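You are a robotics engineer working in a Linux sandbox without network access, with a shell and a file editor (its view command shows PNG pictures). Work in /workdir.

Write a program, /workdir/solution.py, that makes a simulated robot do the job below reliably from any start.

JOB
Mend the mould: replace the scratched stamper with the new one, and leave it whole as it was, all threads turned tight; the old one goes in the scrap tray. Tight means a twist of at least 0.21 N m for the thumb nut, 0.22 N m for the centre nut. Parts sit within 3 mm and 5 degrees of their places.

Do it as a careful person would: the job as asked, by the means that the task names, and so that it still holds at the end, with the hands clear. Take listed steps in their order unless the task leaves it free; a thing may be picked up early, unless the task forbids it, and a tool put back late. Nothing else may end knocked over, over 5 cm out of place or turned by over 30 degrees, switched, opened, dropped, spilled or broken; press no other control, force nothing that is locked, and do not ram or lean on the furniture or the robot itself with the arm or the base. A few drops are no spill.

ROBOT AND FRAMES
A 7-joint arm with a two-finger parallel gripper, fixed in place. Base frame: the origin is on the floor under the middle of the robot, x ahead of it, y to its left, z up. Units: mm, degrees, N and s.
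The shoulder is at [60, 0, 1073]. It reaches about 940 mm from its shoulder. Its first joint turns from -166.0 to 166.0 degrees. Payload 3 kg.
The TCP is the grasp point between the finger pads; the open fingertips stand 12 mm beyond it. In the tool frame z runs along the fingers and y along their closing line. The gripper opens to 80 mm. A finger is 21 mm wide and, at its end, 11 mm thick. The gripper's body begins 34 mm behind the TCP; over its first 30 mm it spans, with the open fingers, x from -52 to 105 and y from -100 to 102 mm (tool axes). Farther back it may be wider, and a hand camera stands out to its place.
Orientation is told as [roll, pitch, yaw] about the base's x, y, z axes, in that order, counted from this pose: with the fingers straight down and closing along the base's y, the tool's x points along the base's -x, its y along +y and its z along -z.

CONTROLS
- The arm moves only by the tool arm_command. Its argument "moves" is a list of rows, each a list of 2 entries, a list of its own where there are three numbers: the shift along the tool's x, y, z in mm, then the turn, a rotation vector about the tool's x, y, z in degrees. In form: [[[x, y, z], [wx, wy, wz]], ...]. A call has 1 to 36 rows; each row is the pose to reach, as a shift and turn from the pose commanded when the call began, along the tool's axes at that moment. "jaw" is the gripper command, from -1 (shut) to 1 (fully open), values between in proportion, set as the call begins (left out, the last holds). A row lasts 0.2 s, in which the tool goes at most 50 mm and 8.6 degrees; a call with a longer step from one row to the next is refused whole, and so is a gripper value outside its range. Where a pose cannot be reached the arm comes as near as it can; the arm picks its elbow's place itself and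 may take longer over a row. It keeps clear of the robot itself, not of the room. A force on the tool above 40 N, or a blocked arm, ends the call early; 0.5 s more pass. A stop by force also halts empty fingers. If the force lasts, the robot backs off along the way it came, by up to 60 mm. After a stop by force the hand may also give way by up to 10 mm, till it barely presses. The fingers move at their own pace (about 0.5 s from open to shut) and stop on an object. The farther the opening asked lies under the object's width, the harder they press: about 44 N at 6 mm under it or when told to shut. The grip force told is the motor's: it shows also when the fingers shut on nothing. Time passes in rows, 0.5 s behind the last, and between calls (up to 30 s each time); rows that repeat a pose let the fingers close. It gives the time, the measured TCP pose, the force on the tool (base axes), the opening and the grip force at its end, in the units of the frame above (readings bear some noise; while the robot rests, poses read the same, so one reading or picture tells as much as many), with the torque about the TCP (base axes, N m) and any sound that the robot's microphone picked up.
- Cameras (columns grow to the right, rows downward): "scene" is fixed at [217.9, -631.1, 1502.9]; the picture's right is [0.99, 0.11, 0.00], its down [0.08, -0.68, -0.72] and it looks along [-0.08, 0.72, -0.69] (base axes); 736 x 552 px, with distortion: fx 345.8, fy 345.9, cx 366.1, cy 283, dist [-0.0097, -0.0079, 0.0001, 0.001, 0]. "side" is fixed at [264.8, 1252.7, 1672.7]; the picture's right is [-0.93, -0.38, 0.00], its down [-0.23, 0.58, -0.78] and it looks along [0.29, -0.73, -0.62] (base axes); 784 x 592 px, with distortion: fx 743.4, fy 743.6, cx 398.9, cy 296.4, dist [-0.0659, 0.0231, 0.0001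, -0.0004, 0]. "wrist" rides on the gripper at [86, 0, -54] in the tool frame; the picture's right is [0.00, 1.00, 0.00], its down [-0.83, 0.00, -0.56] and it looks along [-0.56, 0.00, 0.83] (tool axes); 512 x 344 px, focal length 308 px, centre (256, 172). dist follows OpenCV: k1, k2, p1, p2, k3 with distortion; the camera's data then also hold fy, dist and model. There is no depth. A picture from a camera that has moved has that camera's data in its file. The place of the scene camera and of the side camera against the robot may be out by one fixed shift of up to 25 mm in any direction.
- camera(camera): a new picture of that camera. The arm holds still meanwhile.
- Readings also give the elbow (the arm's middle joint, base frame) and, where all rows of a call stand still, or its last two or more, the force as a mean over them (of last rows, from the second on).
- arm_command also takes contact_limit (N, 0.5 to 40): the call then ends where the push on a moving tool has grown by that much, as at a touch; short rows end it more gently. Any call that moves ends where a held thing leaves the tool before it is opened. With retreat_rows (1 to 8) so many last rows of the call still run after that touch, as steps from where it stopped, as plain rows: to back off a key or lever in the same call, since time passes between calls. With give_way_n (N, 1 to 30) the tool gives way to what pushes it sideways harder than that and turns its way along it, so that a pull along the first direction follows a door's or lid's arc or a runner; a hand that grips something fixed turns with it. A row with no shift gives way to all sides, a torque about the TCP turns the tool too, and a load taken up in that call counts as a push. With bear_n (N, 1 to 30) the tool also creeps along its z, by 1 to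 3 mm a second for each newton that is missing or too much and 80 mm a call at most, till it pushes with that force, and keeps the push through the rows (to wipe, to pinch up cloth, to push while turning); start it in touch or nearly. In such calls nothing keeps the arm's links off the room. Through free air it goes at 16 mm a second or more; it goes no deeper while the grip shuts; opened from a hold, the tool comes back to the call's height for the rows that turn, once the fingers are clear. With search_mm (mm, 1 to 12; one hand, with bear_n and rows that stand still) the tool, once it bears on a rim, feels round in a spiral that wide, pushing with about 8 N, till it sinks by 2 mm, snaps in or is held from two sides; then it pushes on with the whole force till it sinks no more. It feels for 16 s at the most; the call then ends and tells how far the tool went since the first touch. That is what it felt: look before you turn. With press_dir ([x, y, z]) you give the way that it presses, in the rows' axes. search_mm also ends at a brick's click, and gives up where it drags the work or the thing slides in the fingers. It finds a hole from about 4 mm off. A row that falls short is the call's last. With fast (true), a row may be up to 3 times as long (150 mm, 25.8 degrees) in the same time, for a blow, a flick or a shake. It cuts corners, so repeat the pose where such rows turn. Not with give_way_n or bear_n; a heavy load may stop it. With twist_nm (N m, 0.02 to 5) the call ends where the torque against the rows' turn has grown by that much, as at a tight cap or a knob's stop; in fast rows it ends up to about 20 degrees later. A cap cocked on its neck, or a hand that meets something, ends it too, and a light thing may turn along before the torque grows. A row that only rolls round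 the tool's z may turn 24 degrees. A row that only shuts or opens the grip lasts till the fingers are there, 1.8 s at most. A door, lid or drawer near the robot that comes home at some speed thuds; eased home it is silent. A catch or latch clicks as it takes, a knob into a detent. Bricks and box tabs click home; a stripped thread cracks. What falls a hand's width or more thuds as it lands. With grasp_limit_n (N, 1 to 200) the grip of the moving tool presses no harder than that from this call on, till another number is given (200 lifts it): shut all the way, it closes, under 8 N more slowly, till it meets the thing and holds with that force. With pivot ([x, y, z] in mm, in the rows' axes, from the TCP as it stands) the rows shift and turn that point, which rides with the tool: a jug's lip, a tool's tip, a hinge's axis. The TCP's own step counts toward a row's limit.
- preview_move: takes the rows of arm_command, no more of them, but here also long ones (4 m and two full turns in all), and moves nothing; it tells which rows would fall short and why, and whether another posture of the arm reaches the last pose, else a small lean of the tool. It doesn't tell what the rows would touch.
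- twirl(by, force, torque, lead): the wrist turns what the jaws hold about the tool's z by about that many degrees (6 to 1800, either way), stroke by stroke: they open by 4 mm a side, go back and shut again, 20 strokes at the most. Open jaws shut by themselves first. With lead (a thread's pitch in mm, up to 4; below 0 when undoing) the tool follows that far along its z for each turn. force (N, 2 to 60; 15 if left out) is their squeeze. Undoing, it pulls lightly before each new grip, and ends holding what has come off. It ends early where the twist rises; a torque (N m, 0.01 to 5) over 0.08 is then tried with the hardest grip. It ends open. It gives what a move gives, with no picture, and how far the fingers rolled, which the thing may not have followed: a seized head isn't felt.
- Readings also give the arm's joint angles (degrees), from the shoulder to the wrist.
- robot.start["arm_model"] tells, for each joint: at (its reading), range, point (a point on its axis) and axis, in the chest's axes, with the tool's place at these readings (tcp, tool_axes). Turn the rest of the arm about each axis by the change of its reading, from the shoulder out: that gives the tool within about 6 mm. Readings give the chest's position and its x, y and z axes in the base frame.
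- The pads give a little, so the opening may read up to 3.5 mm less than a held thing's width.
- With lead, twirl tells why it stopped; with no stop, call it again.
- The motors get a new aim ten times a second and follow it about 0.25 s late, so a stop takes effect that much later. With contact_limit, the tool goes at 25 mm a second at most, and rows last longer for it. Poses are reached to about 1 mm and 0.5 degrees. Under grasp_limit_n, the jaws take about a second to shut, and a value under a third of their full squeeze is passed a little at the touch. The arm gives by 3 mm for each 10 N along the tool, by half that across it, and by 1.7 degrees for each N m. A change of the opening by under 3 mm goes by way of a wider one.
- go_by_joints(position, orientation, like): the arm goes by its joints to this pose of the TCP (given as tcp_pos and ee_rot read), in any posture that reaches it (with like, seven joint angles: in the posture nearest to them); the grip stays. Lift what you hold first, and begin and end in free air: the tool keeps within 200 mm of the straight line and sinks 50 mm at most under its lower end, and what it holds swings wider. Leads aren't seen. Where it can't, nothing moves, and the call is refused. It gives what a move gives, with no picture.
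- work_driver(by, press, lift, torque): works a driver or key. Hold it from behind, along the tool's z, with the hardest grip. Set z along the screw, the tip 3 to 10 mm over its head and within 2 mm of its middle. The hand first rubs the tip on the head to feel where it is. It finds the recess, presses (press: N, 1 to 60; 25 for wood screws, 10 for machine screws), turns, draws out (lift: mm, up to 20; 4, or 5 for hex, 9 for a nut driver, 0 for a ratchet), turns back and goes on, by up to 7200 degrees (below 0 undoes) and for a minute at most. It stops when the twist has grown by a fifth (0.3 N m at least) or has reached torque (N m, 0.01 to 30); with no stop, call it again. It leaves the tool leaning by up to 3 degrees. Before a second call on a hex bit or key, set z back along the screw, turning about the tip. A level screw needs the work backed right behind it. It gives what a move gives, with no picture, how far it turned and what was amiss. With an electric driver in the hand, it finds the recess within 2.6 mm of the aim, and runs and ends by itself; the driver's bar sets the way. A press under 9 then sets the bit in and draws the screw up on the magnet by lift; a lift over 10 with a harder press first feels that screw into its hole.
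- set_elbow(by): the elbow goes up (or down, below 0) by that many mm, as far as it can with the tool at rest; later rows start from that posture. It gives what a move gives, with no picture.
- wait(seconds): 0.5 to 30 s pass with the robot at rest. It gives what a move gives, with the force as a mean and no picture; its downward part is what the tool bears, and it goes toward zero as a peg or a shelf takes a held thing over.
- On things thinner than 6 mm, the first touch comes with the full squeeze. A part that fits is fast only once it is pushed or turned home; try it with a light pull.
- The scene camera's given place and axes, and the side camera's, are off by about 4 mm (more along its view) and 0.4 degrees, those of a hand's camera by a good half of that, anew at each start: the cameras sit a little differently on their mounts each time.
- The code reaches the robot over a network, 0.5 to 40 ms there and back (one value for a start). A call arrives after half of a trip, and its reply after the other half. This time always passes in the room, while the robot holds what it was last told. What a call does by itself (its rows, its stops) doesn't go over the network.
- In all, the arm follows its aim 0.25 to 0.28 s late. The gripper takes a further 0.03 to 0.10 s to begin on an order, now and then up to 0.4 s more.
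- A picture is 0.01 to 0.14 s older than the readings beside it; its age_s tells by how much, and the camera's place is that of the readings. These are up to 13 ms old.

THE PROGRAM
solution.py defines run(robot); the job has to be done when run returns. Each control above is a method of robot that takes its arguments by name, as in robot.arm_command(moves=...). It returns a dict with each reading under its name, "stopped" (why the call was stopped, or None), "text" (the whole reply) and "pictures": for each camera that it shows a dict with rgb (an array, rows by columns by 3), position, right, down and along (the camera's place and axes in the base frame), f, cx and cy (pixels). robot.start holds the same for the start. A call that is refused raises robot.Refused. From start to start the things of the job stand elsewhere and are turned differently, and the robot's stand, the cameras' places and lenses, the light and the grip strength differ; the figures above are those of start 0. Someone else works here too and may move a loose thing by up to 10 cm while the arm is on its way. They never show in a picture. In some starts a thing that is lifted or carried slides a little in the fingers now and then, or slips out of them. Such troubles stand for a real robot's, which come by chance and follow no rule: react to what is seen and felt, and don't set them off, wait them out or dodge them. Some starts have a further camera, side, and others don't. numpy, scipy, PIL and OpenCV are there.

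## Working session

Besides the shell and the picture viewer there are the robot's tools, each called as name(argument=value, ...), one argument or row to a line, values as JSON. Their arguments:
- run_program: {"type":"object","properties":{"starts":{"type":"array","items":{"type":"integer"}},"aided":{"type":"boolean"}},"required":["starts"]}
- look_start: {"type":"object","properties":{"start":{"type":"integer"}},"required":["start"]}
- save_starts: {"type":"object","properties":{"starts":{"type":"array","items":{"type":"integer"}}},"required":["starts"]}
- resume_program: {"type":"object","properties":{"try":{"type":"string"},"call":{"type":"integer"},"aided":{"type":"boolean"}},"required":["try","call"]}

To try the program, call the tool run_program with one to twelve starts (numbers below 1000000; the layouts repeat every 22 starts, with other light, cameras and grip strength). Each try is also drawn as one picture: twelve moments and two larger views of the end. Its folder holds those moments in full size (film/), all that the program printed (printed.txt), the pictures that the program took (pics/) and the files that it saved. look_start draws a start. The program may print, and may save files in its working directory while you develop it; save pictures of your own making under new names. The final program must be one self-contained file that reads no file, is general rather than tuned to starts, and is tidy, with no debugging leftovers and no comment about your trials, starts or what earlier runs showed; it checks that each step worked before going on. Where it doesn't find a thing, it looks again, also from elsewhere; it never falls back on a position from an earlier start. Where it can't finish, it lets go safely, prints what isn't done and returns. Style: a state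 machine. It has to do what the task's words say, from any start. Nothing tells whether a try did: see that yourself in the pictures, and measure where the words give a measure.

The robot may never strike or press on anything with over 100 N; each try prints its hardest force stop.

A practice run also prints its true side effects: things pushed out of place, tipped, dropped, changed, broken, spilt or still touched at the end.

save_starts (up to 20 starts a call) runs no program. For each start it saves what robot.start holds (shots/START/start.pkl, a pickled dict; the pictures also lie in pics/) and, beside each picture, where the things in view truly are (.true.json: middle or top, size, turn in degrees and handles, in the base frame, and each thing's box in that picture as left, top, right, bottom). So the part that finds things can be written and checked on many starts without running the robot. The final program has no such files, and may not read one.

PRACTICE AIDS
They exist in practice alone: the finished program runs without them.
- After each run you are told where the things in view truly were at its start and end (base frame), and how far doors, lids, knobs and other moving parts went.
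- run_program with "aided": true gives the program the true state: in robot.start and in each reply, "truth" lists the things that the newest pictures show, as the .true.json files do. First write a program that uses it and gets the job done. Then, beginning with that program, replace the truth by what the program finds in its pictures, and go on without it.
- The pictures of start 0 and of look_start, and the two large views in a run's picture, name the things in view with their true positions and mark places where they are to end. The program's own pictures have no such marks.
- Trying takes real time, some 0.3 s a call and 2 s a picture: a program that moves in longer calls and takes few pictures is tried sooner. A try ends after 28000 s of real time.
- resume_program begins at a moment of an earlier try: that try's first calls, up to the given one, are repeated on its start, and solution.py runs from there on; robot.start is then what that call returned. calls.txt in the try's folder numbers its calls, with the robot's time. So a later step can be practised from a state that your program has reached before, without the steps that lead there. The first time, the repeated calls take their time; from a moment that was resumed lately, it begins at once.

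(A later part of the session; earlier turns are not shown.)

```bash
cd /workdir && ls && wc -l src/*.py && cat build.sh lg.sh && cat src/a_base.py
```

```text
__pycache__
ba.py
ba2.py
build.sh
dev1.py
dev2.py
dev3.py
e.py
ed.py
lay.py
lg.sh
lib.py
mos.py
ortho.py
pics
runs
shots
solution.py
src
start0
t1.py
t10.py
t2.py
t3.py
t4.py
t5.py
t6.py
t7.py
t8.py
t9.py
tg.py
vw.py
xlib.py
  270 src/a_base.py
  144 src/b_parts.py
  328 src/c_vision.py
  187 src/d_bench.py
    6 src/dev_head.py
   92 src/dev_hooks.py
  727 src/e_hand.py
  255 src/f_job.py
 2009 total
#!/bin/bash
# build.sh [dev [extra.py]]
cd /workdir
cat src/[a-f]_*.py > solution.py
if [ -n "$1" ]; then cat src/dev_hooks.py $2 >> solution.py; fi
python3 -m py_compile solution.py && (python3 -m pyflakes solution.py 2>/dev/null | head; wc -l solution.py)
#!/bin/bash
# lg.sh run_start [pattern of lines to drop]
f=$(ls -d /workdir/runs/$1* | tail -1)/log.txt
grep -v '^ *[0-9.]* #[0-9]* *\. \| shot [0-9]\| fit \[' $f | grep -v "${2:-NOTHING}" | cut -c1-${W:-200}
"""Mend the mould: swap the scratched stamper for the new one and build the mould up again.

The job is a state machine (class Job). All places come from the pictures; the constants are
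the dimensions of the robot and of the parts. Units: mm, degrees, N, N m.
"""
from collections import Counter, deque
from copy import copy
from dataclasses import dataclass, replace
from enum import Enum, auto
from functools import lru_cache

import cv2
import numpy as np
from scipy.ndimage import map_coordinates
from scipy.optimize import least_squares
from scipy.spatial.transform import Rotation


class Trouble(Exception):
    """A step did not work; it may be tried again."""


class Dropped(Trouble):
    """The held part has left the fingers."""


class GiveUp(Exception):
    """The job cannot be finished."""


# ---------------------------------------------------------------- geometry

UP = np.array([0.0, 0.0, 1.0])
FINGERS_DOWN = np.diag([-1.0, 1.0, -1.0])
SHOULDER = np.array([60.0, 0.0, 1073.0])
WRIST_REACH = (235.0, 719.0)    # least and greatest distance from the shoulder to the wrist
WRIST_BACK, WRIST_ASIDE = 207.0, 88.0   # from the TCP to the wrist, along and across the tool
ROLL_RANGE = (-100.0, 190.0)    # the tool's yaw against the arm's bearing that the last joint allows


def norm(v):
    return np.linalg.norm(v, axis=-1)


def turn(vector):
    return Rotation.from_rotvec(vector, degrees=True).as_matrix()


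def turn_z(angle):
    return turn(np.multiply.outer(angle, UP))


def turn_vector(rot):
    return Rotation.from_matrix(rot).as_rotvec(degrees=True)


def wrap(angle, lowest=-180.0, period=360.0):
    return (angle - lowest) % period + lowest


def direction(angle):
    a = np.radians(angle)
    return np.stack([np.cos(a), np.sin(a), np.zeros_like(a)], axis=-1)


def angle_of(v):
    return np.degrees(np.arctan2(v[..., 1], v[..., 0]))


def at_height(pos, z):
    return np.array([pos[0], pos[1], z])


def apart(a, b):
    """The level distance between places."""
    return norm(np.asarray(a)[..., :2] - np.asarray(b)[..., :2])


def bearing(pos):
    return angle_of(pos - SHOULDER)


def tilt_of(rot):
    return np.degrees(np.arccos(min(1.0, abs(rot[2, 2]))))


def aligning(axis, goal=UP):
    """The least turn that brings an axis into a direction."""
    sideways = np.cross(axis, goal)
    return turn(sideways / (norm(sideways) + 1e-9) * np.degrees(np.arctan2(norm(sideways), axis @ goal)))


def tool_rotation(yaw, lean=0.0):
    """Fingers down, turned by yaw; lean tips them forward, away from the hand camera."""
    return turn_z(yaw) @ turn([0.0, -lean, 0.0]) @ FINGERS_DOWN


def tool_yaw(rot):
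    return angle_of(rot[:, 1]) - 90.0


def tool_roll(pos, rot):
    return wrap(tool_yaw(rot) - bearing(pos), np.mean(ROLL_RANGE) - 180.0)


def wrist_distance(pos, rot):
    to_wrist = pos - WRIST_BACK * rot[:, 2] - SHOULDER
    along = to_wrist @ rot[:, 2]
    return np.hypot(norm(to_wrist - along * rot[:, 2]) - WRIST_ASIDE, along)


def excess_reach(pos, rot):
    """How far a pose has to be drawn in toward the robot to be in easy reach."""
    return 1.1 * max(0.0, wrist_distance(pos, rot) - WRIST_REACH[1] + 8.0)


def reachable(pos, rot, margin=8.0):
    return (WRIST_REACH[0] < wrist_distance(pos, rot) < WRIST_REACH[1] - margin
            and ROLL_RANGE[0] <= tool_roll(pos, rot) <= ROLL_RANGE[1])


# ---------------------------------------------------------------- the arm

ROW_TIME, MAX_ROWS = 0.2, 36
MAX_TURN, MAX_ROLL = 8.0, 23.0  # for each row
HARDEST = 200
READING_VARIANCE = 0.65 ** 2
FEELING = {"contact_limit", "twist_nm", "bear_n"}   # options under which a call may end early


class Arm:
    """Moves the tool to poses in the base frame.

    The arm follows its commanded pose more closely than single readings tell, so that pose is
    carried along from call to call, and the readings are averaged into it.
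    """

    def __init__(self, robot):
        self.robot = robot
        self.reading = robot.start
        self.held_width = None
        self.restart_estimate()

    @property
    def width(self):
        return self.reading["gripper_width"]

    def measured(self):
        rot = Rotation.from_euler("xyz", self.reading["ee_rot"], degrees=True).as_matrix()
        return np.array(self.reading["tcp_pos"], float), rot @ FINGERS_DOWN

    def restart_estimate(self):
        self.pos, self.rot = self.measured()
        self.variance = READING_VARIANCE * np.eye(3)
        self.samples = 1

    def fuse_reading(self):
        pos, rot = self.measured()
        if norm(pos - self.pos) > 4.0 or norm(turn_vector(self.rot.T @ rot)) > 1.5:
            return self.restart_estimate()
        gain = self.variance @ np.linalg.inv(self.variance + READING_VARIANCE * np.eye(3))
        self.pos = self.pos + gain @ (pos - self.pos)
        self.variance = self.variance - gain @ self.variance + 1e-3 * np.eye(3)
        self.samples = min(self.samples + 1, 20)
        self.rot = self.rot @ turn(turn_vector(self.rot.T @ rot) / self.samples)

    def send(self, poses, bound=False, **options):
        """Runs rows given as poses, and tells whether a touch or a twist ended them early.

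        bound says that the hand grips something fixed, so that its readings are strained.
        """
        rows, before = [], np.zeros(3)
        for pos, rot in poses:
            vector = turn_vector(self.rot.T @ rot)
            if norm(vector - before) > 180.0:
                vector = vector * (1.0 - 360.0 / norm(vector))
            rows.append([(self.rot.T @ (pos - self.pos)).round(4).tolist(), vector.round(4).tolist()])
            before = vector
        last, start = self.reading, self.pos
        self.reading = self.robot.arm_command(moves=rows, **options)
        text, stopped = self.reading["text"], self.reading["stopped"]
        way = poses[-1][0] - start
        if stopped and "on the row's line" in text and norm(way) > 1.0 and norm(before) < 1.0:
            way = way / norm(way)
            self.pos = start + way * ((self.measured()[0] - start) @ way)
            self.variance = self.variance + READING_VARIANCE * np.outer(way, way)
        elif stopped or "out of reach" in text or {"bear_n", "give_way_n"} & set(options):
            self.restart_estimate()
        else:
            self.pos, self.rot = poses[-1]
            if not bound and norm(np.subtract(self.reading["tcp_pos"], last["tcp_pos"])) > 0.3:
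                self.fuse_reading()
        if self.held_width and ("left the tool" in text or self.width < self.held_width - 5.0):
            self.held_width = None
            raise Dropped("the part has slipped out of the fingers")
        if stopped and ("passed its limit" in text or not FEELING & set(options)):
            raise Trouble(f"the arm was stopped: {stopped}")
        if "out of reach" in text and norm(self.pos - poses[-1][0]) > 3.0 and not stopped:
            raise Trouble("a pose was out of reach")
        return bool(stopped)

    def run(self, poses, **options):
        return any(self.send(poses[first:first + MAX_ROWS], **options) for first in range(0, len(poses), MAX_ROWS))

    def line(self, pos, rot):
        """The straight way to a pose, turning the way round that the last joint allows.

        It gives the poses at shares of the way, and the angle turned in all.
        """
        start, yaw = self.pos, tool_yaw(self.rot)
        swing = wrap(bearing(pos) - bearing(start)) + tool_roll(pos, rot) - tool_roll(start, self.rot)
        slant = turn_z(-yaw) @ self.rot
        change = turn_vector(slant.T @ turn_z(-yaw - swing) @ rot)
        return (lambda t: (start + t * (pos - start), turn_z(yaw + t * swing) @ slant @ turn(t * change)),
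                abs(swing) + norm(change))

    @staticmethod
    def shares(rows, gentle=True):
        """The shares of a way at which so many rows end, with a soft start and stop."""
        count = max(1, int(np.ceil(rows)))
        steps = np.r_[0.4, np.ones(count - 1), 0.45, 0.15] if gentle and count > 2 else np.ones(count)
        return np.cumsum(steps) / steps.sum()

    def move(self, pos, rot=None, speed=220.0, **options):
        way, angle = self.line(pos, self.rot if rot is None else rot)
        rows = max(norm(pos - self.pos) / (speed * ROW_TIME), angle / MAX_TURN)
        return self.run([way(t) for t in self.shares(rows, speed > 50.0)], **options)

    def rise(self, z, **options):
        if self.pos[2] < z - 0.5:
            return self.move(at_height(self.pos, z), **options)
        return False

    def feel(self, z, force=4.0, speed=6.0, **options):
        """Goes slowly straight up or down to a height; true if it met something on the way."""
        return self.move(at_height(self.pos, z), speed=speed, contact_limit=force, **options)

    def spin(self, angle, lead=0.0, step=MAX_ROLL, pause=0, **options):
        """Turns clockwise about the upright through the TCP, sinking by lead for each turn."""
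        rolls = tilt_of(self.rot) < 1.0
        down = self.rot[:, 2] if rolls else -UP
        count = int(np.ceil(abs(angle) / min(step, MAX_ROLL if rolls else MAX_TURN)))
        return self.run([(self.pos + down * lead * a / 360.0, turn(down * a) @ self.rot)
                         for a in np.r_[np.zeros(pause), np.linspace(0.0, angle, count + 1)[1:]]], **options)

    def loads(self):
        """The force on the resting tool, and the torque about the upright."""
        self.send([(self.pos, self.rot)] * 3, bound=True)
        return np.array(self.reading.get("mean force", self.reading["force"])), self.reading["ft_torque"][2]

    @staticmethod
    def jaw(width):
        return float(np.clip(width / 40.0 - 1.0, -1.0, 1.0))

    def set_jaw(self, width, **options):
        """Works the fingers, and waits till they have come to rest."""
        self.held_width = None
        for _ in range(4):
            before = self.width
            self.send([(self.pos, self.rot)] * 3, bound=True, jaw=self.jaw(width), **options)
            pressing = width == 0 and self.reading["finger_force"] > 10.0
            if abs(self.width - width) < 1.5 or pressing or abs(self.width - before) < 0.2:
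                break

    def grip(self, width, force=HARDEST):
        """Shuts the fingers on something that is that wide."""
        self.set_jaw(0, grasp_limit_n=force)
        if not -3.5 < self.width - width < 2.0:
            raise Trouble(f"the fingers hold {self.width:.0f} mm in place of {width:.0f} mm")
        self.held_width = self.width
```

```bash
cd /workdir && cat src/b_parts.py src/c_vision.py
```

```text
# ---------------------------------------------------------------- the parts

def circle(radius, count, z=0.0, at=(0.0, 0.0)):
    return radius * direction(np.arange(count) * 360.0 / count) + [at[0], at[1], z]


def grid(centre, half, step):
    """Level places in a square round a centre, as rows by columns by 3."""
    ticks = np.arange(-half, half + step / 2, step)
    x, y = np.meshgrid(ticks, ticks, indexing="ij")
    return np.stack([x, y, np.zeros_like(x)], axis=-1) + centre


class Shape:
    """What a camera sees of a rigid thing: its round edges, and spots of known colour.

    A rim is (radius, z, face, wall, centre): face is 1 for a top edge and -1 for a bottom edge;
    wall is 1 for an outer wall, -1 for a wide bore, and 0 for a narrow one that hides its wall.
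    """

    def __init__(self, rims, spots):
        points, outward, faces, walls = [], [], [], []
        for radius, z, face, wall, at in rims:
            count = 3 * int(5.4 * np.sqrt(radius))
            points.append(circle(radius, count, z, at))
            outward.append(circle(1.0, count))
            faces.append(np.full(count, face))
            walls.append(np.full(count, wall))
        self.points, outward = np.vstack(points), np.vstack(outward)
        self.tangents = np.cross(UP, outward)
        self.faces = np.concatenate(faces)[:, None] * UP
        self.walls = np.concatenate(walls)[:, None] * outward
        self.spots = spots

    def moved(self, pos, rot):
        other = copy(self)
        other.points = pos + self.points @ rot.T
        other.tangents, other.faces, other.walls = (v @ rot.T for v in (self.tangents, self.faces, self.walls))
        other.spots = [(colour, pos + spots @ rot.T) for colour, spots in self.spots]
        return other


def top_rims(bore, radius, top, at=(0.0, 0.0), bevel=0.55):
    return [(radius, top - bevel, 1, 1, at), (bore, top, 1, 0, at)]


def bottom_rims(bore, radius, bottom, bevel=0.55):
    return [(radius, bottom + bevel, -1, 1, (0.0, 0.0)), (bore, bottom, -1, 0, (0.0, 0.0))]


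def ring_rims(z, face):
    return [(RING_OUTER, z, face, 1, (0.0, 0.0)), (RING_INNER, z, face, -1, (0.0, 0.0))]


def body_spots(colour, radius, *heights):
    return [(colour, np.vstack([circle(radius, 8, z) for z in heights]))]


@dataclass(eq=False)
class Kind:
    """A kind of part. Its frame has the origin at its middle and z along its axis."""
    name: str
    height: float
    tubes: list         # its solid, as (bore radius, radius, bottom, top)
    shape: Shape
    width: float        # between the fingers
    grip_at: float      # the TCP's height over its middle
    seen_from: float    # the camera's distance for a close look
    squeeze: float = HARDEST

    def __post_init__(self):
        self.radius = max(tube[1] for tube in self.tubes)
        self.small = self.radius < 30.0
        self.surface, self.hull = self.points(1.2), self.points(8.0)

    def points(self, step):
        return np.vstack([circle(r, int(6.3 * r / step) + 1, z) for bore, radius, bottom, top in self.tubes
                          for r in np.linspace(bore, radius, int((radius - bore) / step) + 2)
                          for z in np.linspace(bottom, top, 2 + int((top - bottom) / step) * (r == radius))])


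STUD_CIRCLE, STUD_RADIUS, STUD_TOP, CENTRE_STUD_TOP = 104.0, 4.0, 31.0, 25.0    # over the mould's face
STUD_ANGLES = (0.0, 120.0, 240.0)
STUDS = [STUD_CIRCLE * direction(angle) for angle in STUD_ANGLES]
MOULD_RADIUS, MOULD_HEIGHT, BOSS_RADIUS, BOSS_TOP = 118.0, 40.0, 9.5, 10.0
RING_INNER, RING_OUTER = 87.95, 117.0
RING_MIDDLE = (RING_INNER + RING_OUTER) / 2
TRAY_SIZE, TRAY_RIM, TRAY_FLOOR = (235.0, 225.0), 22.0, 4.0
PITCH = 1.25

THUMB_NUT = Kind("thumb nut", 16.0, [(4.2, 15.0, -8.0, 8.0)],
                 Shape(top_rims(4.3, 14.95, 8.0) + bottom_rims(4.3, 14.95, -4.0)[:1]
                       + [(radius, -8.0, -1, 0, (0, 0)) for radius in (4.3, 8.7)],
                       body_spots("brass", 12.0, -2.0, 6.0)), 30.0, 5.5, 150.0)
CENTRE_NUT = Kind("centre nut", 16.0, [(4.2, 19.0, -8.0, 8.0)],
                  Shape(top_rims(4.3, 19.0, 8.0) + bottom_rims(4.3, 19.0, -8.0),
                        body_spots("steel", 14.0, 0.0, 8.0)), 38.0, 5.5, 150.0)
WASHER = Kind("washer", 8.0, [(4.5, 12.0, -4.0, 4.0)],
              Shape(top_rims(4.5, 11.95, 4.0) + bottom_rims(4.5, 11.95, -4.0),
                    body_spots("black", 9.0, -2.0, 2.0)), 24.0, 9.5, 150.0, squeeze=35)
STAMPER = Kind("stamper", 13.0, [(16.0, 94.0, -6.5, -5.5), (10.3, 16.0, -6.5, 6.5)],
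               Shape([(94.05, -5.5, 1, 0, (0, 0))] + top_rims(10.35, 15.95, 6.5, bevel=0.4),
                     [("steel", np.vstack([circle(45.0, 8, -5.5), circle(84.0, 24, -5.5)]))]), 32.0, 8.0, 260.0)
RING = Kind("clamp ring", 10.0, [(RING_INNER, RING_OUTER, -5.0, 5.0)],
            Shape(ring_rims(4.9, 1) + ring_rims(-4.9, -1), [("blue", circle(RING_MIDDLE, 36, 5.0))]),
            RING_OUTER - RING_INNER, 8.5, 330.0)
COLLAR = Shape([(8.7, -7.6, -1, 1, (0, 0))], [])    # the thumb nut's foot
HOLE_RIMS = [(4.5, 5.0, 1, 0, stud) for stud in STUDS]
HOLES = Shape(HOLE_RIMS, [])
HOLED_RING = Shape(ring_rims(4.9, 1) + ring_rims(-4.9, -1) + HOLE_RIMS, RING.shape.spots)

SEATS = {STAMPER: 6.5, RING: 6.0, WASHER: 15.0, THUMB_NUT: 27.0, CENTRE_NUT: 21.0}     # over the face
WHOLE_MOULD = Shape(
    ring_rims(10.9, 1) + ring_rims(1.0, -1)[1:] + top_rims(4.2, 18.95, 29.0)
    + [rim for stud in STUDS for rim in top_rims(4.2, 14.95, 34.9, stud)],
    [("blue", np.vstack([circle(RING_MIDDLE, 3, 11.0) @ turn_z(a) for a in range(25, 100, 14)])),
     ("brass", np.vstack([circle(9.0, 6, 33.0, stud) for stud in STUDS]))])
MOULD_FROM_AFAR = Shape(ring_rims(11.0, 1) + top_rims(4.2, 19.0, 29.0)[:1],
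                        [("blue", circle(RING_MIDDLE, 36, 11.0)), ("steel", circle(60.0, 12, 1.0))])


class Stage(Enum):
    MOUNTED = "still on the mould"
    LOOSE = "not at its place"
    PARKED = "lying on the bench"
    FITTED = "at its place"
    TIGHT = "turned tight"
    SCRAPPED = "in the scrap tray"


@dataclass(eq=False)
class Part:
    name: str
    kind: Kind
    seat: np.ndarray        # its middle when it is on the mould
    pos: np.ndarray         # where it was last known to be
    rot: np.ndarray
    stage: Stage = Stage.MOUNTED
    flat: bool = True       # known to lie level at that height
    lost: bool = False      # it has fallen and not been seen since

    def surface(self):
        return self.pos + self.kind.surface @ self.rot.T

# ---------------------------------------------------------------- seeing

@lru_cache(maxsize=None)
def hand_points(width, step=4.0):
    """Points on the lower side of the hand in the tool frame: (fingertips, the rest)."""
    def sheet(xs, ys, z, step):
        x, y = np.meshgrid(*[np.linspace(lo, hi, int((hi - lo) / step) + 2) for lo, hi in (xs, ys)])
        half = np.stack([x.ravel(), y.ravel(), np.full(x.size, z)], axis=1)
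        return np.vstack([half, half * [1, -1, 1]])

    inner = width / 2
    tips = [sheet((-10.5, 10.5), (inner, inner + out), z, step) for out, z in ((11, 12), (13, 3), (14, -6))]
    rest = [sheet((-11, 11), (inner + 14, inner + out), z, 2 * step) for out, z in ((21, -14), (28, -24))]
    rest += [sheet((x, x), (0, np.interp(x, (-54, -36, 36, 108), (45, 102, 102, 22))),
                   np.interp(x, (-54, -24, 24, 108), (-40, -34, -34, -44)), 2 * step)
             for x in np.linspace(-54, 108, 19)]
    rest += [sheet((-48, 48), (0, 48), -105, 2 * step)]
    return np.vstack(tips), np.vstack(rest)


def ramp(value, start, end):
    return np.clip((value - start) / (end - start), 0.0, 1.0)


class View:
    """A picture with its camera, as maps of edges and of the parts' colours.

    bench is the bench top's (brightness, warmth), against which colours are told; hand is the
    tool's (position, rotation, opening) for a picture from the wrist.
    """

    def __init__(self, picture, bench, pos=None, axes=None, hand=None):
        self.picture, self.hand = picture, hand
        self.pos = np.array(picture["position"], float) if pos is None else pos
        self.axes = np.array([picture[k] for k in ("right", "down", "along")]).T if axes is None else axes
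        self.focus = np.array([picture["f"], picture.get("fy", picture["f"])])
        self.middle = np.array([picture["cx"], picture["cy"]]) - 0.5
        self.lens = np.r_[picture.get("dist", []), np.zeros(5)][:5]
        rgb = picture["rgb"].astype(np.float32)
        self.tone = cv2.GaussianBlur(np.sqrt(rgb), (0, 0), 0.7)
        self.clear = np.zeros(rgb.shape[:2], np.float32)
        self.clear[3:-3, 3:-3] = 1.0
        if hand:
            self.mask_fingers(*hand)
        red, green, blue = np.moveaxis(np.log(cv2.GaussianBlur(rgb, (0, 0), 1.0) + 2.0), 2, 0)
        self.light, self.warmth, self.green = np.exp(green), red - blue, green - (red + blue) / 2
        self.colours = self.sort_colours(self.light / bench[0], self.warmth - bench[1], self.green)
        self.fields = {}

    def mask_fingers(self, pos, rot, width):
        outline = [(x, width / 2 + out, z) for x in (-9.0, 9.0)
                   for out, z in ((0, 11), (12, 11), (0, -10), (15, -6), (30, -24), (10, -34), (38, -34))]
        for side in (1, -1):
            pixels = self.project(pos + (np.array(outline) * [1, side, 1]) @ rot.T)
            hull = cv2.convexHull(np.round(pixels).astype(np.int32))
            cv2.fillConvexPoly(self.clear, hull, 0.0)
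            cv2.polylines(self.clear, [hull], True, 0.0, 5)

    @staticmethod
    def sort_colours(light, warmth, green):
        plain = ramp(abs(green - 0.05), 0.16, 0.10)
        return {"bench": ramp(abs(warmth), 0.19, 0.11) * ramp(light, 0.42, 0.55) * ramp(light, 1.9, 1.6) * plain,
                "steel": ramp(warmth, 0.06, 0.16) * ramp(warmth, 0.72, 0.58) * ramp(light, 0.3, 0.42) * plain,
                "paper": ramp(warmth, 0.08, 0.16) * ramp(warmth, 0.5, 0.42) * ramp(light, 1.15, 1.3) * plain,
                "blue": ramp(warmth, -0.2, -0.36),
                "brass": ramp(warmth, 0.85, 1.15) * ramp(green, 0.1, 0.22) * ramp(green, 1.0, 0.8),
                "red": ramp(warmth, 0.7, 1.0) * ramp(green, -0.1, -0.22),
                "black": ramp(light, 0.52, 0.36) * ramp(warmth, -0.45, -0.3) * ramp(warmth, 1.0, 0.7)}

    def project(self, points):
        local = (points - self.pos) @ self.axes
        ahead = local[..., 2:] > 0.35 * norm(local)[..., None]
        flat = np.where(ahead, local[..., :2] / np.maximum(local[..., 2:], 1e-3), 9.0)
        if self.lens.any():
            k1, k2, p1, p2, k3 = self.lens
            x, y = flat[..., 0], flat[..., 1]
            r2 = np.minimum(x * x + y * y, 2.5)
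            scale = 1 + r2 * (k1 + r2 * (k2 + r2 * k3))
            flat = np.stack([x * scale + 2 * p1 * x * y + p2 * (r2 + 2 * x * x),
                             y * scale + 2 * p2 * x * y + p1 * (r2 + 2 * y * y)], axis=-1)
        return flat * self.focus + self.middle

    @staticmethod
    def read(image, pixels):
        """The nearest pixels' values; outside of the picture, those at its border."""
        rows = np.clip(pixels[..., 1] + 0.5, 0, image.shape[0] - 1).astype(np.intp)
        columns = np.clip(pixels[..., 0] + 0.5, 0, image.shape[1] - 1).astype(np.intp)
        return image[rows, columns]

    def colour_at(self, colour, points):
        """How much these places have a colour, and whether they are in the picture."""
        pixels = self.project(points)
        seen = self.read(self.clear, pixels)
        return self.read(self.colours[colour], pixels) * seen, seen

    def edge_field(self, blur):
        """The edges' strength (0 to 1) and doubled direction as complex numbers."""
        if blur not in self.fields:
            dx, dy = (cv2.Sobel(self.tone, cv2.CV_32F, *order, scale=0.125) for order in ((1, 0), (0, 1)))
            xx, yy, xy = (dx * dx).sum(2), (dy * dy).sum(2), (dx * dy).sum(2)
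            field = np.dstack([yy - xx, -2 * xy]) * (self.clear / (xx + yy + 0.05))[..., None]
            if blur:
                field = cv2.GaussianBlur(field, (0, 0), blur) * np.hypot(1.0, blur / 1.5)
            self.fields[blur] = field[..., 0] + 1j * field[..., 1]
        return self.fields[blur]

    def outline(self, shape, pos, rot, every=1):
        """A shape's edges at poses: pixels, directions as complex numbers, and weights.

        An edge against the background counts in full, one between two seen surfaces less.
        """
        points = shape.points[::every]
        eye = np.einsum("...i,...ij->...j", self.pos - pos, rot)
        face, wall = (eye @ side[::every].T > (points * side[::every]).sum(1) for side in (shape.faces, shape.walls))
        weight = np.where(face & wall, 0.35, face | wall)
        pixels, beside = (self.project(pos[..., None, :] + p @ np.swapaxes(rot, -1, -2))
                          for p in (points, points + 0.1 * shape.tangents[::every]))
        along = (beside - pixels) @ [1.0, 1j] + 1e-9
        return pixels, along / abs(along), weight

    def match(self, shape, pos, rot, blur=0.0):
        """How well a shape at poses agrees with the picture: (edges, colours, share in view)."""
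        pixels, along, weight = self.outline(shape, pos, rot, every=3)
        seen = (weight * self.read(self.clear, pixels)).sum(-1)
        edges = (weight * (self.read(self.edge_field(blur), pixels) * np.conj(along) ** 2).real).sum(-1)
        colours = 0.0
        for colour, spots in shape.spots:
            values, spots_seen = self.colour_at(colour, pos[..., None, :] + spots @ np.swapaxes(rot, -1, -2))
            colours = colours + values.sum(-1) / np.maximum(spots_seen.sum(-1), 1.0) / len(shape.spots)
        return edges / np.maximum(seen, 1.0), colours, seen / weight.sum(-1)

    def nearest_edges(self, pixels, normals, reach):
        """The way from pixels along normals to the edge near each, and whether there is one."""
        ticks = np.arange(-reach - 1.0, reach + 1.01, 0.25)
        samples = pixels[:, None] + ticks[:, None] * normals[:, None]
        profile = np.stack([map_coordinates(self.tone[..., k], [samples[..., 1], samples[..., 0]], order=1)
                            for k in range(3)], axis=-1)
        slope, ticks = norm(profile[:, 4:] - profile[:, :-4]), ticks[2:-2]
        peaks = np.zeros_like(slope)
        peaks[:, 1:-1] = slope[:, 1:-1] * (slope[:, 1:-1] >= np.maximum(slope[:, 2:], slope[:, :-2]))
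        best = np.argmax(peaks * np.exp(-(ticks / reach) ** 2), axis=1)
        strength = peaks[np.arange(len(best)), best]
        share = np.clip(slope - 0.7 * strength[:, None], 0.0, None) * (abs(ticks - ticks[best, None]) < 1.1)
        offset = (share * ticks).sum(1) / (share.sum(1) + 1e-9)
        clear = self.read(self.clear, samples[:, 0]) * self.read(self.clear, samples[:, -1])
        return offset, ramp(strength, 0.15, 0.45) * clear


def agreement(views, shape, pos, rot, blur=0.0, needs=0.6):
    """From 0 to 1, how well a shape at poses fits the pictures; needs is the share to be in view."""
    total = shown = 0.0
    for view in views:
        edges, colours, seen = view.match(shape, pos, rot, blur)
        seen = np.minimum(seen / needs, 1.0)
        total = total + seen * (0.35 * edges + 0.25 * colours + 0.4 * edges * colours)
        shown = shown + seen
    return total / np.maximum(shown, 0.5 + 0.5 * len(views))


def peaks(places, scores, count, gap, least):
    """The places, this far apart, with the highest scores, and these scores."""
    found = []
    while len(found) < count and len(scores) and scores.max() > least:
        found.append((places[scores.argmax()], scores.max()))
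        scores = np.where(apart(places, found[-1][0]) <= gap, least, scores)
    return found


def best_places(views, shape, places, count, gap, blur):
    """The places, this far apart, where an upright shape fits best, with their agreement."""
    tinted = sum(view.colour_at(shape.spots[0][0], places[:, None] + shape.spots[0][1][::4])[0].mean(1)
                 for view in views)
    places = places[np.argsort(-tinted)[:min(15000, np.count_nonzero(tinted > 0.2))]]
    if not len(places):
        return []
    scores = np.concatenate([agreement(views, shape, places[first:first + 1500], np.eye(3), blur)
                             for first in range(0, len(places), 1500)])
    return peaks(places, scores, count, gap, 0.15)


def search_pose(views, shape, pos, rot, shift, tilt, needs=0.6, count=600):
    """Looks round a pose for the one that fits best, by drawing ever closer guesses.

    shift (x, y, z) and tilt (about the shape's x, y, z) are how far off the pose may be.
    """
    rng = np.random.default_rng(0)
    spread = np.r_[shift, tilt].astype(float)
    guesses = rng.uniform(-1.0, 1.0, (3 * count, 6)) * spread * rng.uniform(0.3, 1.0, (3 * count, 1))
    guesses[0] = 0.0
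    for blur in (4.0, 4.0, 3.0, 3.0, 2.0, 2.0, 2.0, 1.0, 1.0, 1.0):
        scores = agreement(views, shape, pos + guesses[:, :3], rot @ turn(guesses[:, 3:]), blur, needs)
        best = guesses[np.argsort(-scores)[:count // 15]]
        steps = best[rng.integers(len(best), size=count)] - best[rng.integers(len(best), size=count)]
        steps = steps * rng.uniform(0.1, 0.9, (count, 1)) + rng.normal(0.0, 0.12 * blur, (count, 6))
        guesses = np.clip(np.vstack([best, best[rng.integers(len(best), size=count)] + steps]), -spread, spread)
    return pos + best[0, :3], rot @ turn(best[0, 3:])


def fit_edges(views, shape, poses, spread, reaches=(3.0, 2.0, 1.5, 1.5)):
    """Finds the numbers x for which a shape's edges lie on those in the pictures.

    poses(x) gives the shape's pose for each view; spread is how far each number may be from 0.
    """
    def outlines(x):
        return [view.outline(shape, *pose) for view, pose in zip(views, poses(x * spread))]

    x = np.zeros(len(spread))
    for reach in reaches:
        lines = outlines(x)
        normals = [np.stack([-along.imag, along.real], axis=1) for _, along, _ in lines]
        found = [view.nearest_edges(line[0], normal, reach) for view, line, normal in zip(views, lines, normals)]
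        offset = np.concatenate([f[0] for f in found])
        weight = np.concatenate([f[1] * line[2] ** 2 for f, line in zip(found, lines)])
        slopes = np.stack([np.concatenate([((moved[0] - line[0]) * normal).sum(1) for moved, line, normal
                                           in zip(outlines(x + 1e-3 * unit), lines, normals)]) / 1e-3
                           for unit in np.eye(len(x))], axis=1)
        step = np.zeros(len(x))
        for scale in reach * np.array([1.0, 0.6, 0.4, 0.3, 0.3]):
            robust = weight / (1.0 + ((offset - slopes @ step) / scale) ** 2)
            step = np.linalg.solve(slopes.T @ (robust[:, None] * slopes) + np.eye(len(x)),
                                   slopes.T @ (robust * offset) - x)
        x = x + step
    return x * spread


def fit_pose(views, shape, pos, rot, shift, tilt):
    """Refines a pose that is right to a few pixels; shift and tilt as for search_pose."""
    x = fit_edges(views, shape, lambda x: [(pos + x[:3], rot @ turn(x[3:]))] * len(views),
                  np.r_[shift, tilt] + 1e-3)
    return pos + x[:3], rot @ turn(x[3:])


def find_pose(views, shape, pos, rot, shift, tilt, needs=0.6):
    """The pose of a shape near a guess, and its agreement with the pictures."""
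    pos, rot = search_pose(views, shape, pos, rot, shift, tilt, needs)
    pos, rot = fit_pose(views, shape, pos, rot, np.minimum(shift, 5.0), np.minimum(tilt, 5.0))
    return pos, rot, float(agreement(views, shape, pos, rot, 0.0, needs))


def right_way(views, pos, rot):
    """A thumb nut's pose, turned end for end if the pictures show its collar at the other end."""
    def evidence(pose):
        total = 0.0
        for view in views:
            pixels, along, _ = view.outline(COLLAR, *pose)
            edges = (view.read(view.edge_field(1.0), pixels) * np.conj(along) ** 2).real
            facing = pose[1][:, 2] @ (pose[0] - view.pos) / norm(pose[0] - view.pos)
            total += edges.mean() + np.percentile(edges, 30) - np.interp(facing, (-0.4, 0.1, 0.5), (0.15, 0.35, 0.85))
        return total

    return max((pos, rot), (pos + 4.0 * rot[:, 2], rot @ FINGERS_DOWN), key=evidence)


def mould_guesses(views):
    """The places within reach that look most like the mould's face, the best first."""
    places = grid(at_height(SHOULDER, 0.0), 900.0, 12.0).reshape(-1, 3)
    places = places[abs(apart(places, SHOULDER) - 620.0) < 280.0]
    places = np.vstack([places + z * UP for z in np.arange(SHOULDER[2] - 460.0, SHOULDER[2] - 120.0, 20.0)])
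    found = [guess for view in views for guess in best_places([view], MOULD_FROM_AFAR, places, 2, 150.0, 2.0)]
    found = [search_pose(views, MOULD_FROM_AFAR, pos, np.eye(3), (60, 60, 50), (0, 0, 0), count=150)[0]
             for pos, _ in found] + [pos for pos, _ in found]
    scores = [sum(agreement([view], MOULD_FROM_AFAR, pos, np.eye(3), 2.0) ** 2 for view in views) for pos in found]
    guesses = []
    for k in np.argsort(scores)[::-1]:
        if scores[k] > 0.1 and all(apart(found[k], other) > 120.0 for other in guesses):
            guesses.append(found[k])
    return guesses


class Eye:
    """The wrist camera, whose seat on the hand is measured against the mould."""

    def __init__(self, robot, arm):
        self.robot, self.arm = robot, arm
        self.bench = (120.0, -0.11)
        picture = robot.start["pictures"].get("wrist") or robot.camera(camera="wrist")["pictures"]["wrist"]
        start = View(picture, self.bench)
        self.offset = arm.rot.T @ (start.pos - arm.pos)
        self.axes = Rotation.from_matrix(arm.rot.T @ start.axes).as_matrix()

    def view(self, picture, hand):
        pos, rot, _ = hand
        return View(picture, self.bench, pos + rot @ self.offset, rot @ self.axes, hand)

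    def again(self, views):
        return [self.view(view.picture, view.hand) for view in views]

    def shoot(self):
        picture = self.robot.camera(camera="wrist")["pictures"]["wrist"]
        return self.view(picture, (self.arm.pos, self.arm.rot, self.arm.width))

    def learn_bench(self, view, places):
        """Takes the bench's colour from places of which most are bare."""
        pixels = view.project(places)[view.colour_at("bench", places)[1] > 0]
        light, warmth = view.read(view.light, pixels), view.read(view.warmth, pixels)
        alike = (abs(warmth - self.bench[1]) < 0.25) & (abs(np.log(light / self.bench[0])) < 0.6)
        if alike.sum() > 10:
            self.bench = (float(np.median(light[alike])), float(np.median(warmth[alike])))

    def aim(self, target, rot, distance):
        """Where the TCP has to be for a target to lie in the middle over the fingers."""
        ray = self.axes @ [0.0, np.sin(np.radians(-7.0)), np.cos(np.radians(-7.0))]
        return target - rot @ (distance * ray + self.offset)

    def calibrate(self, views, pos, rot):
        """Fits the camera's seat and the mould's pose together, and gives the latter."""
        starts = [find_pose([view], WHOLE_MOULD, pos, rot, (14, 14, 10), (1, 1, 2))[:2] for view in views]

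        def poses(x):
            """The mould's pose as each view's uncorrected camera would see it."""
            found = []
            for view, error in zip(views, x[10:].reshape(-1, 6)):
                shift = view.hand[1] @ x[:3] + error[:3]
                back = turn(view.hand[1] @ x[3:6] + error[3:]).T
                found.append((view.pos + back @ (pos + x[6:9] - view.pos - shift), back @ turn_z(x[9]) @ rot))
            return found

        def misfit(x):
            return np.concatenate([x / spread] + [np.r_[(p - p0) / 0.5, turn_vector(r0.T @ r) / 0.5]
                                                  for (p, r), (p0, r0) in zip(poses(x), starts)])

        spread = np.r_[[3.0] * 3, [0.5] * 3, [10.0] * 3, 3.0, ([0.4] * 3 + [0.12] * 3) * len(views)]
        rough = least_squares(misfit, np.zeros(len(spread)), loss="soft_l1", max_nfev=15).x
        rough[10:] = 0.0
        x = rough + fit_edges(views, WHOLE_MOULD, lambda x: poses(rough + x), spread)
        self.offset, self.axes = self.offset + x[:3], turn(x[3:6]) @ self.axes
        return pos + x[6:9], turn_z(x[9]) @ rot
```

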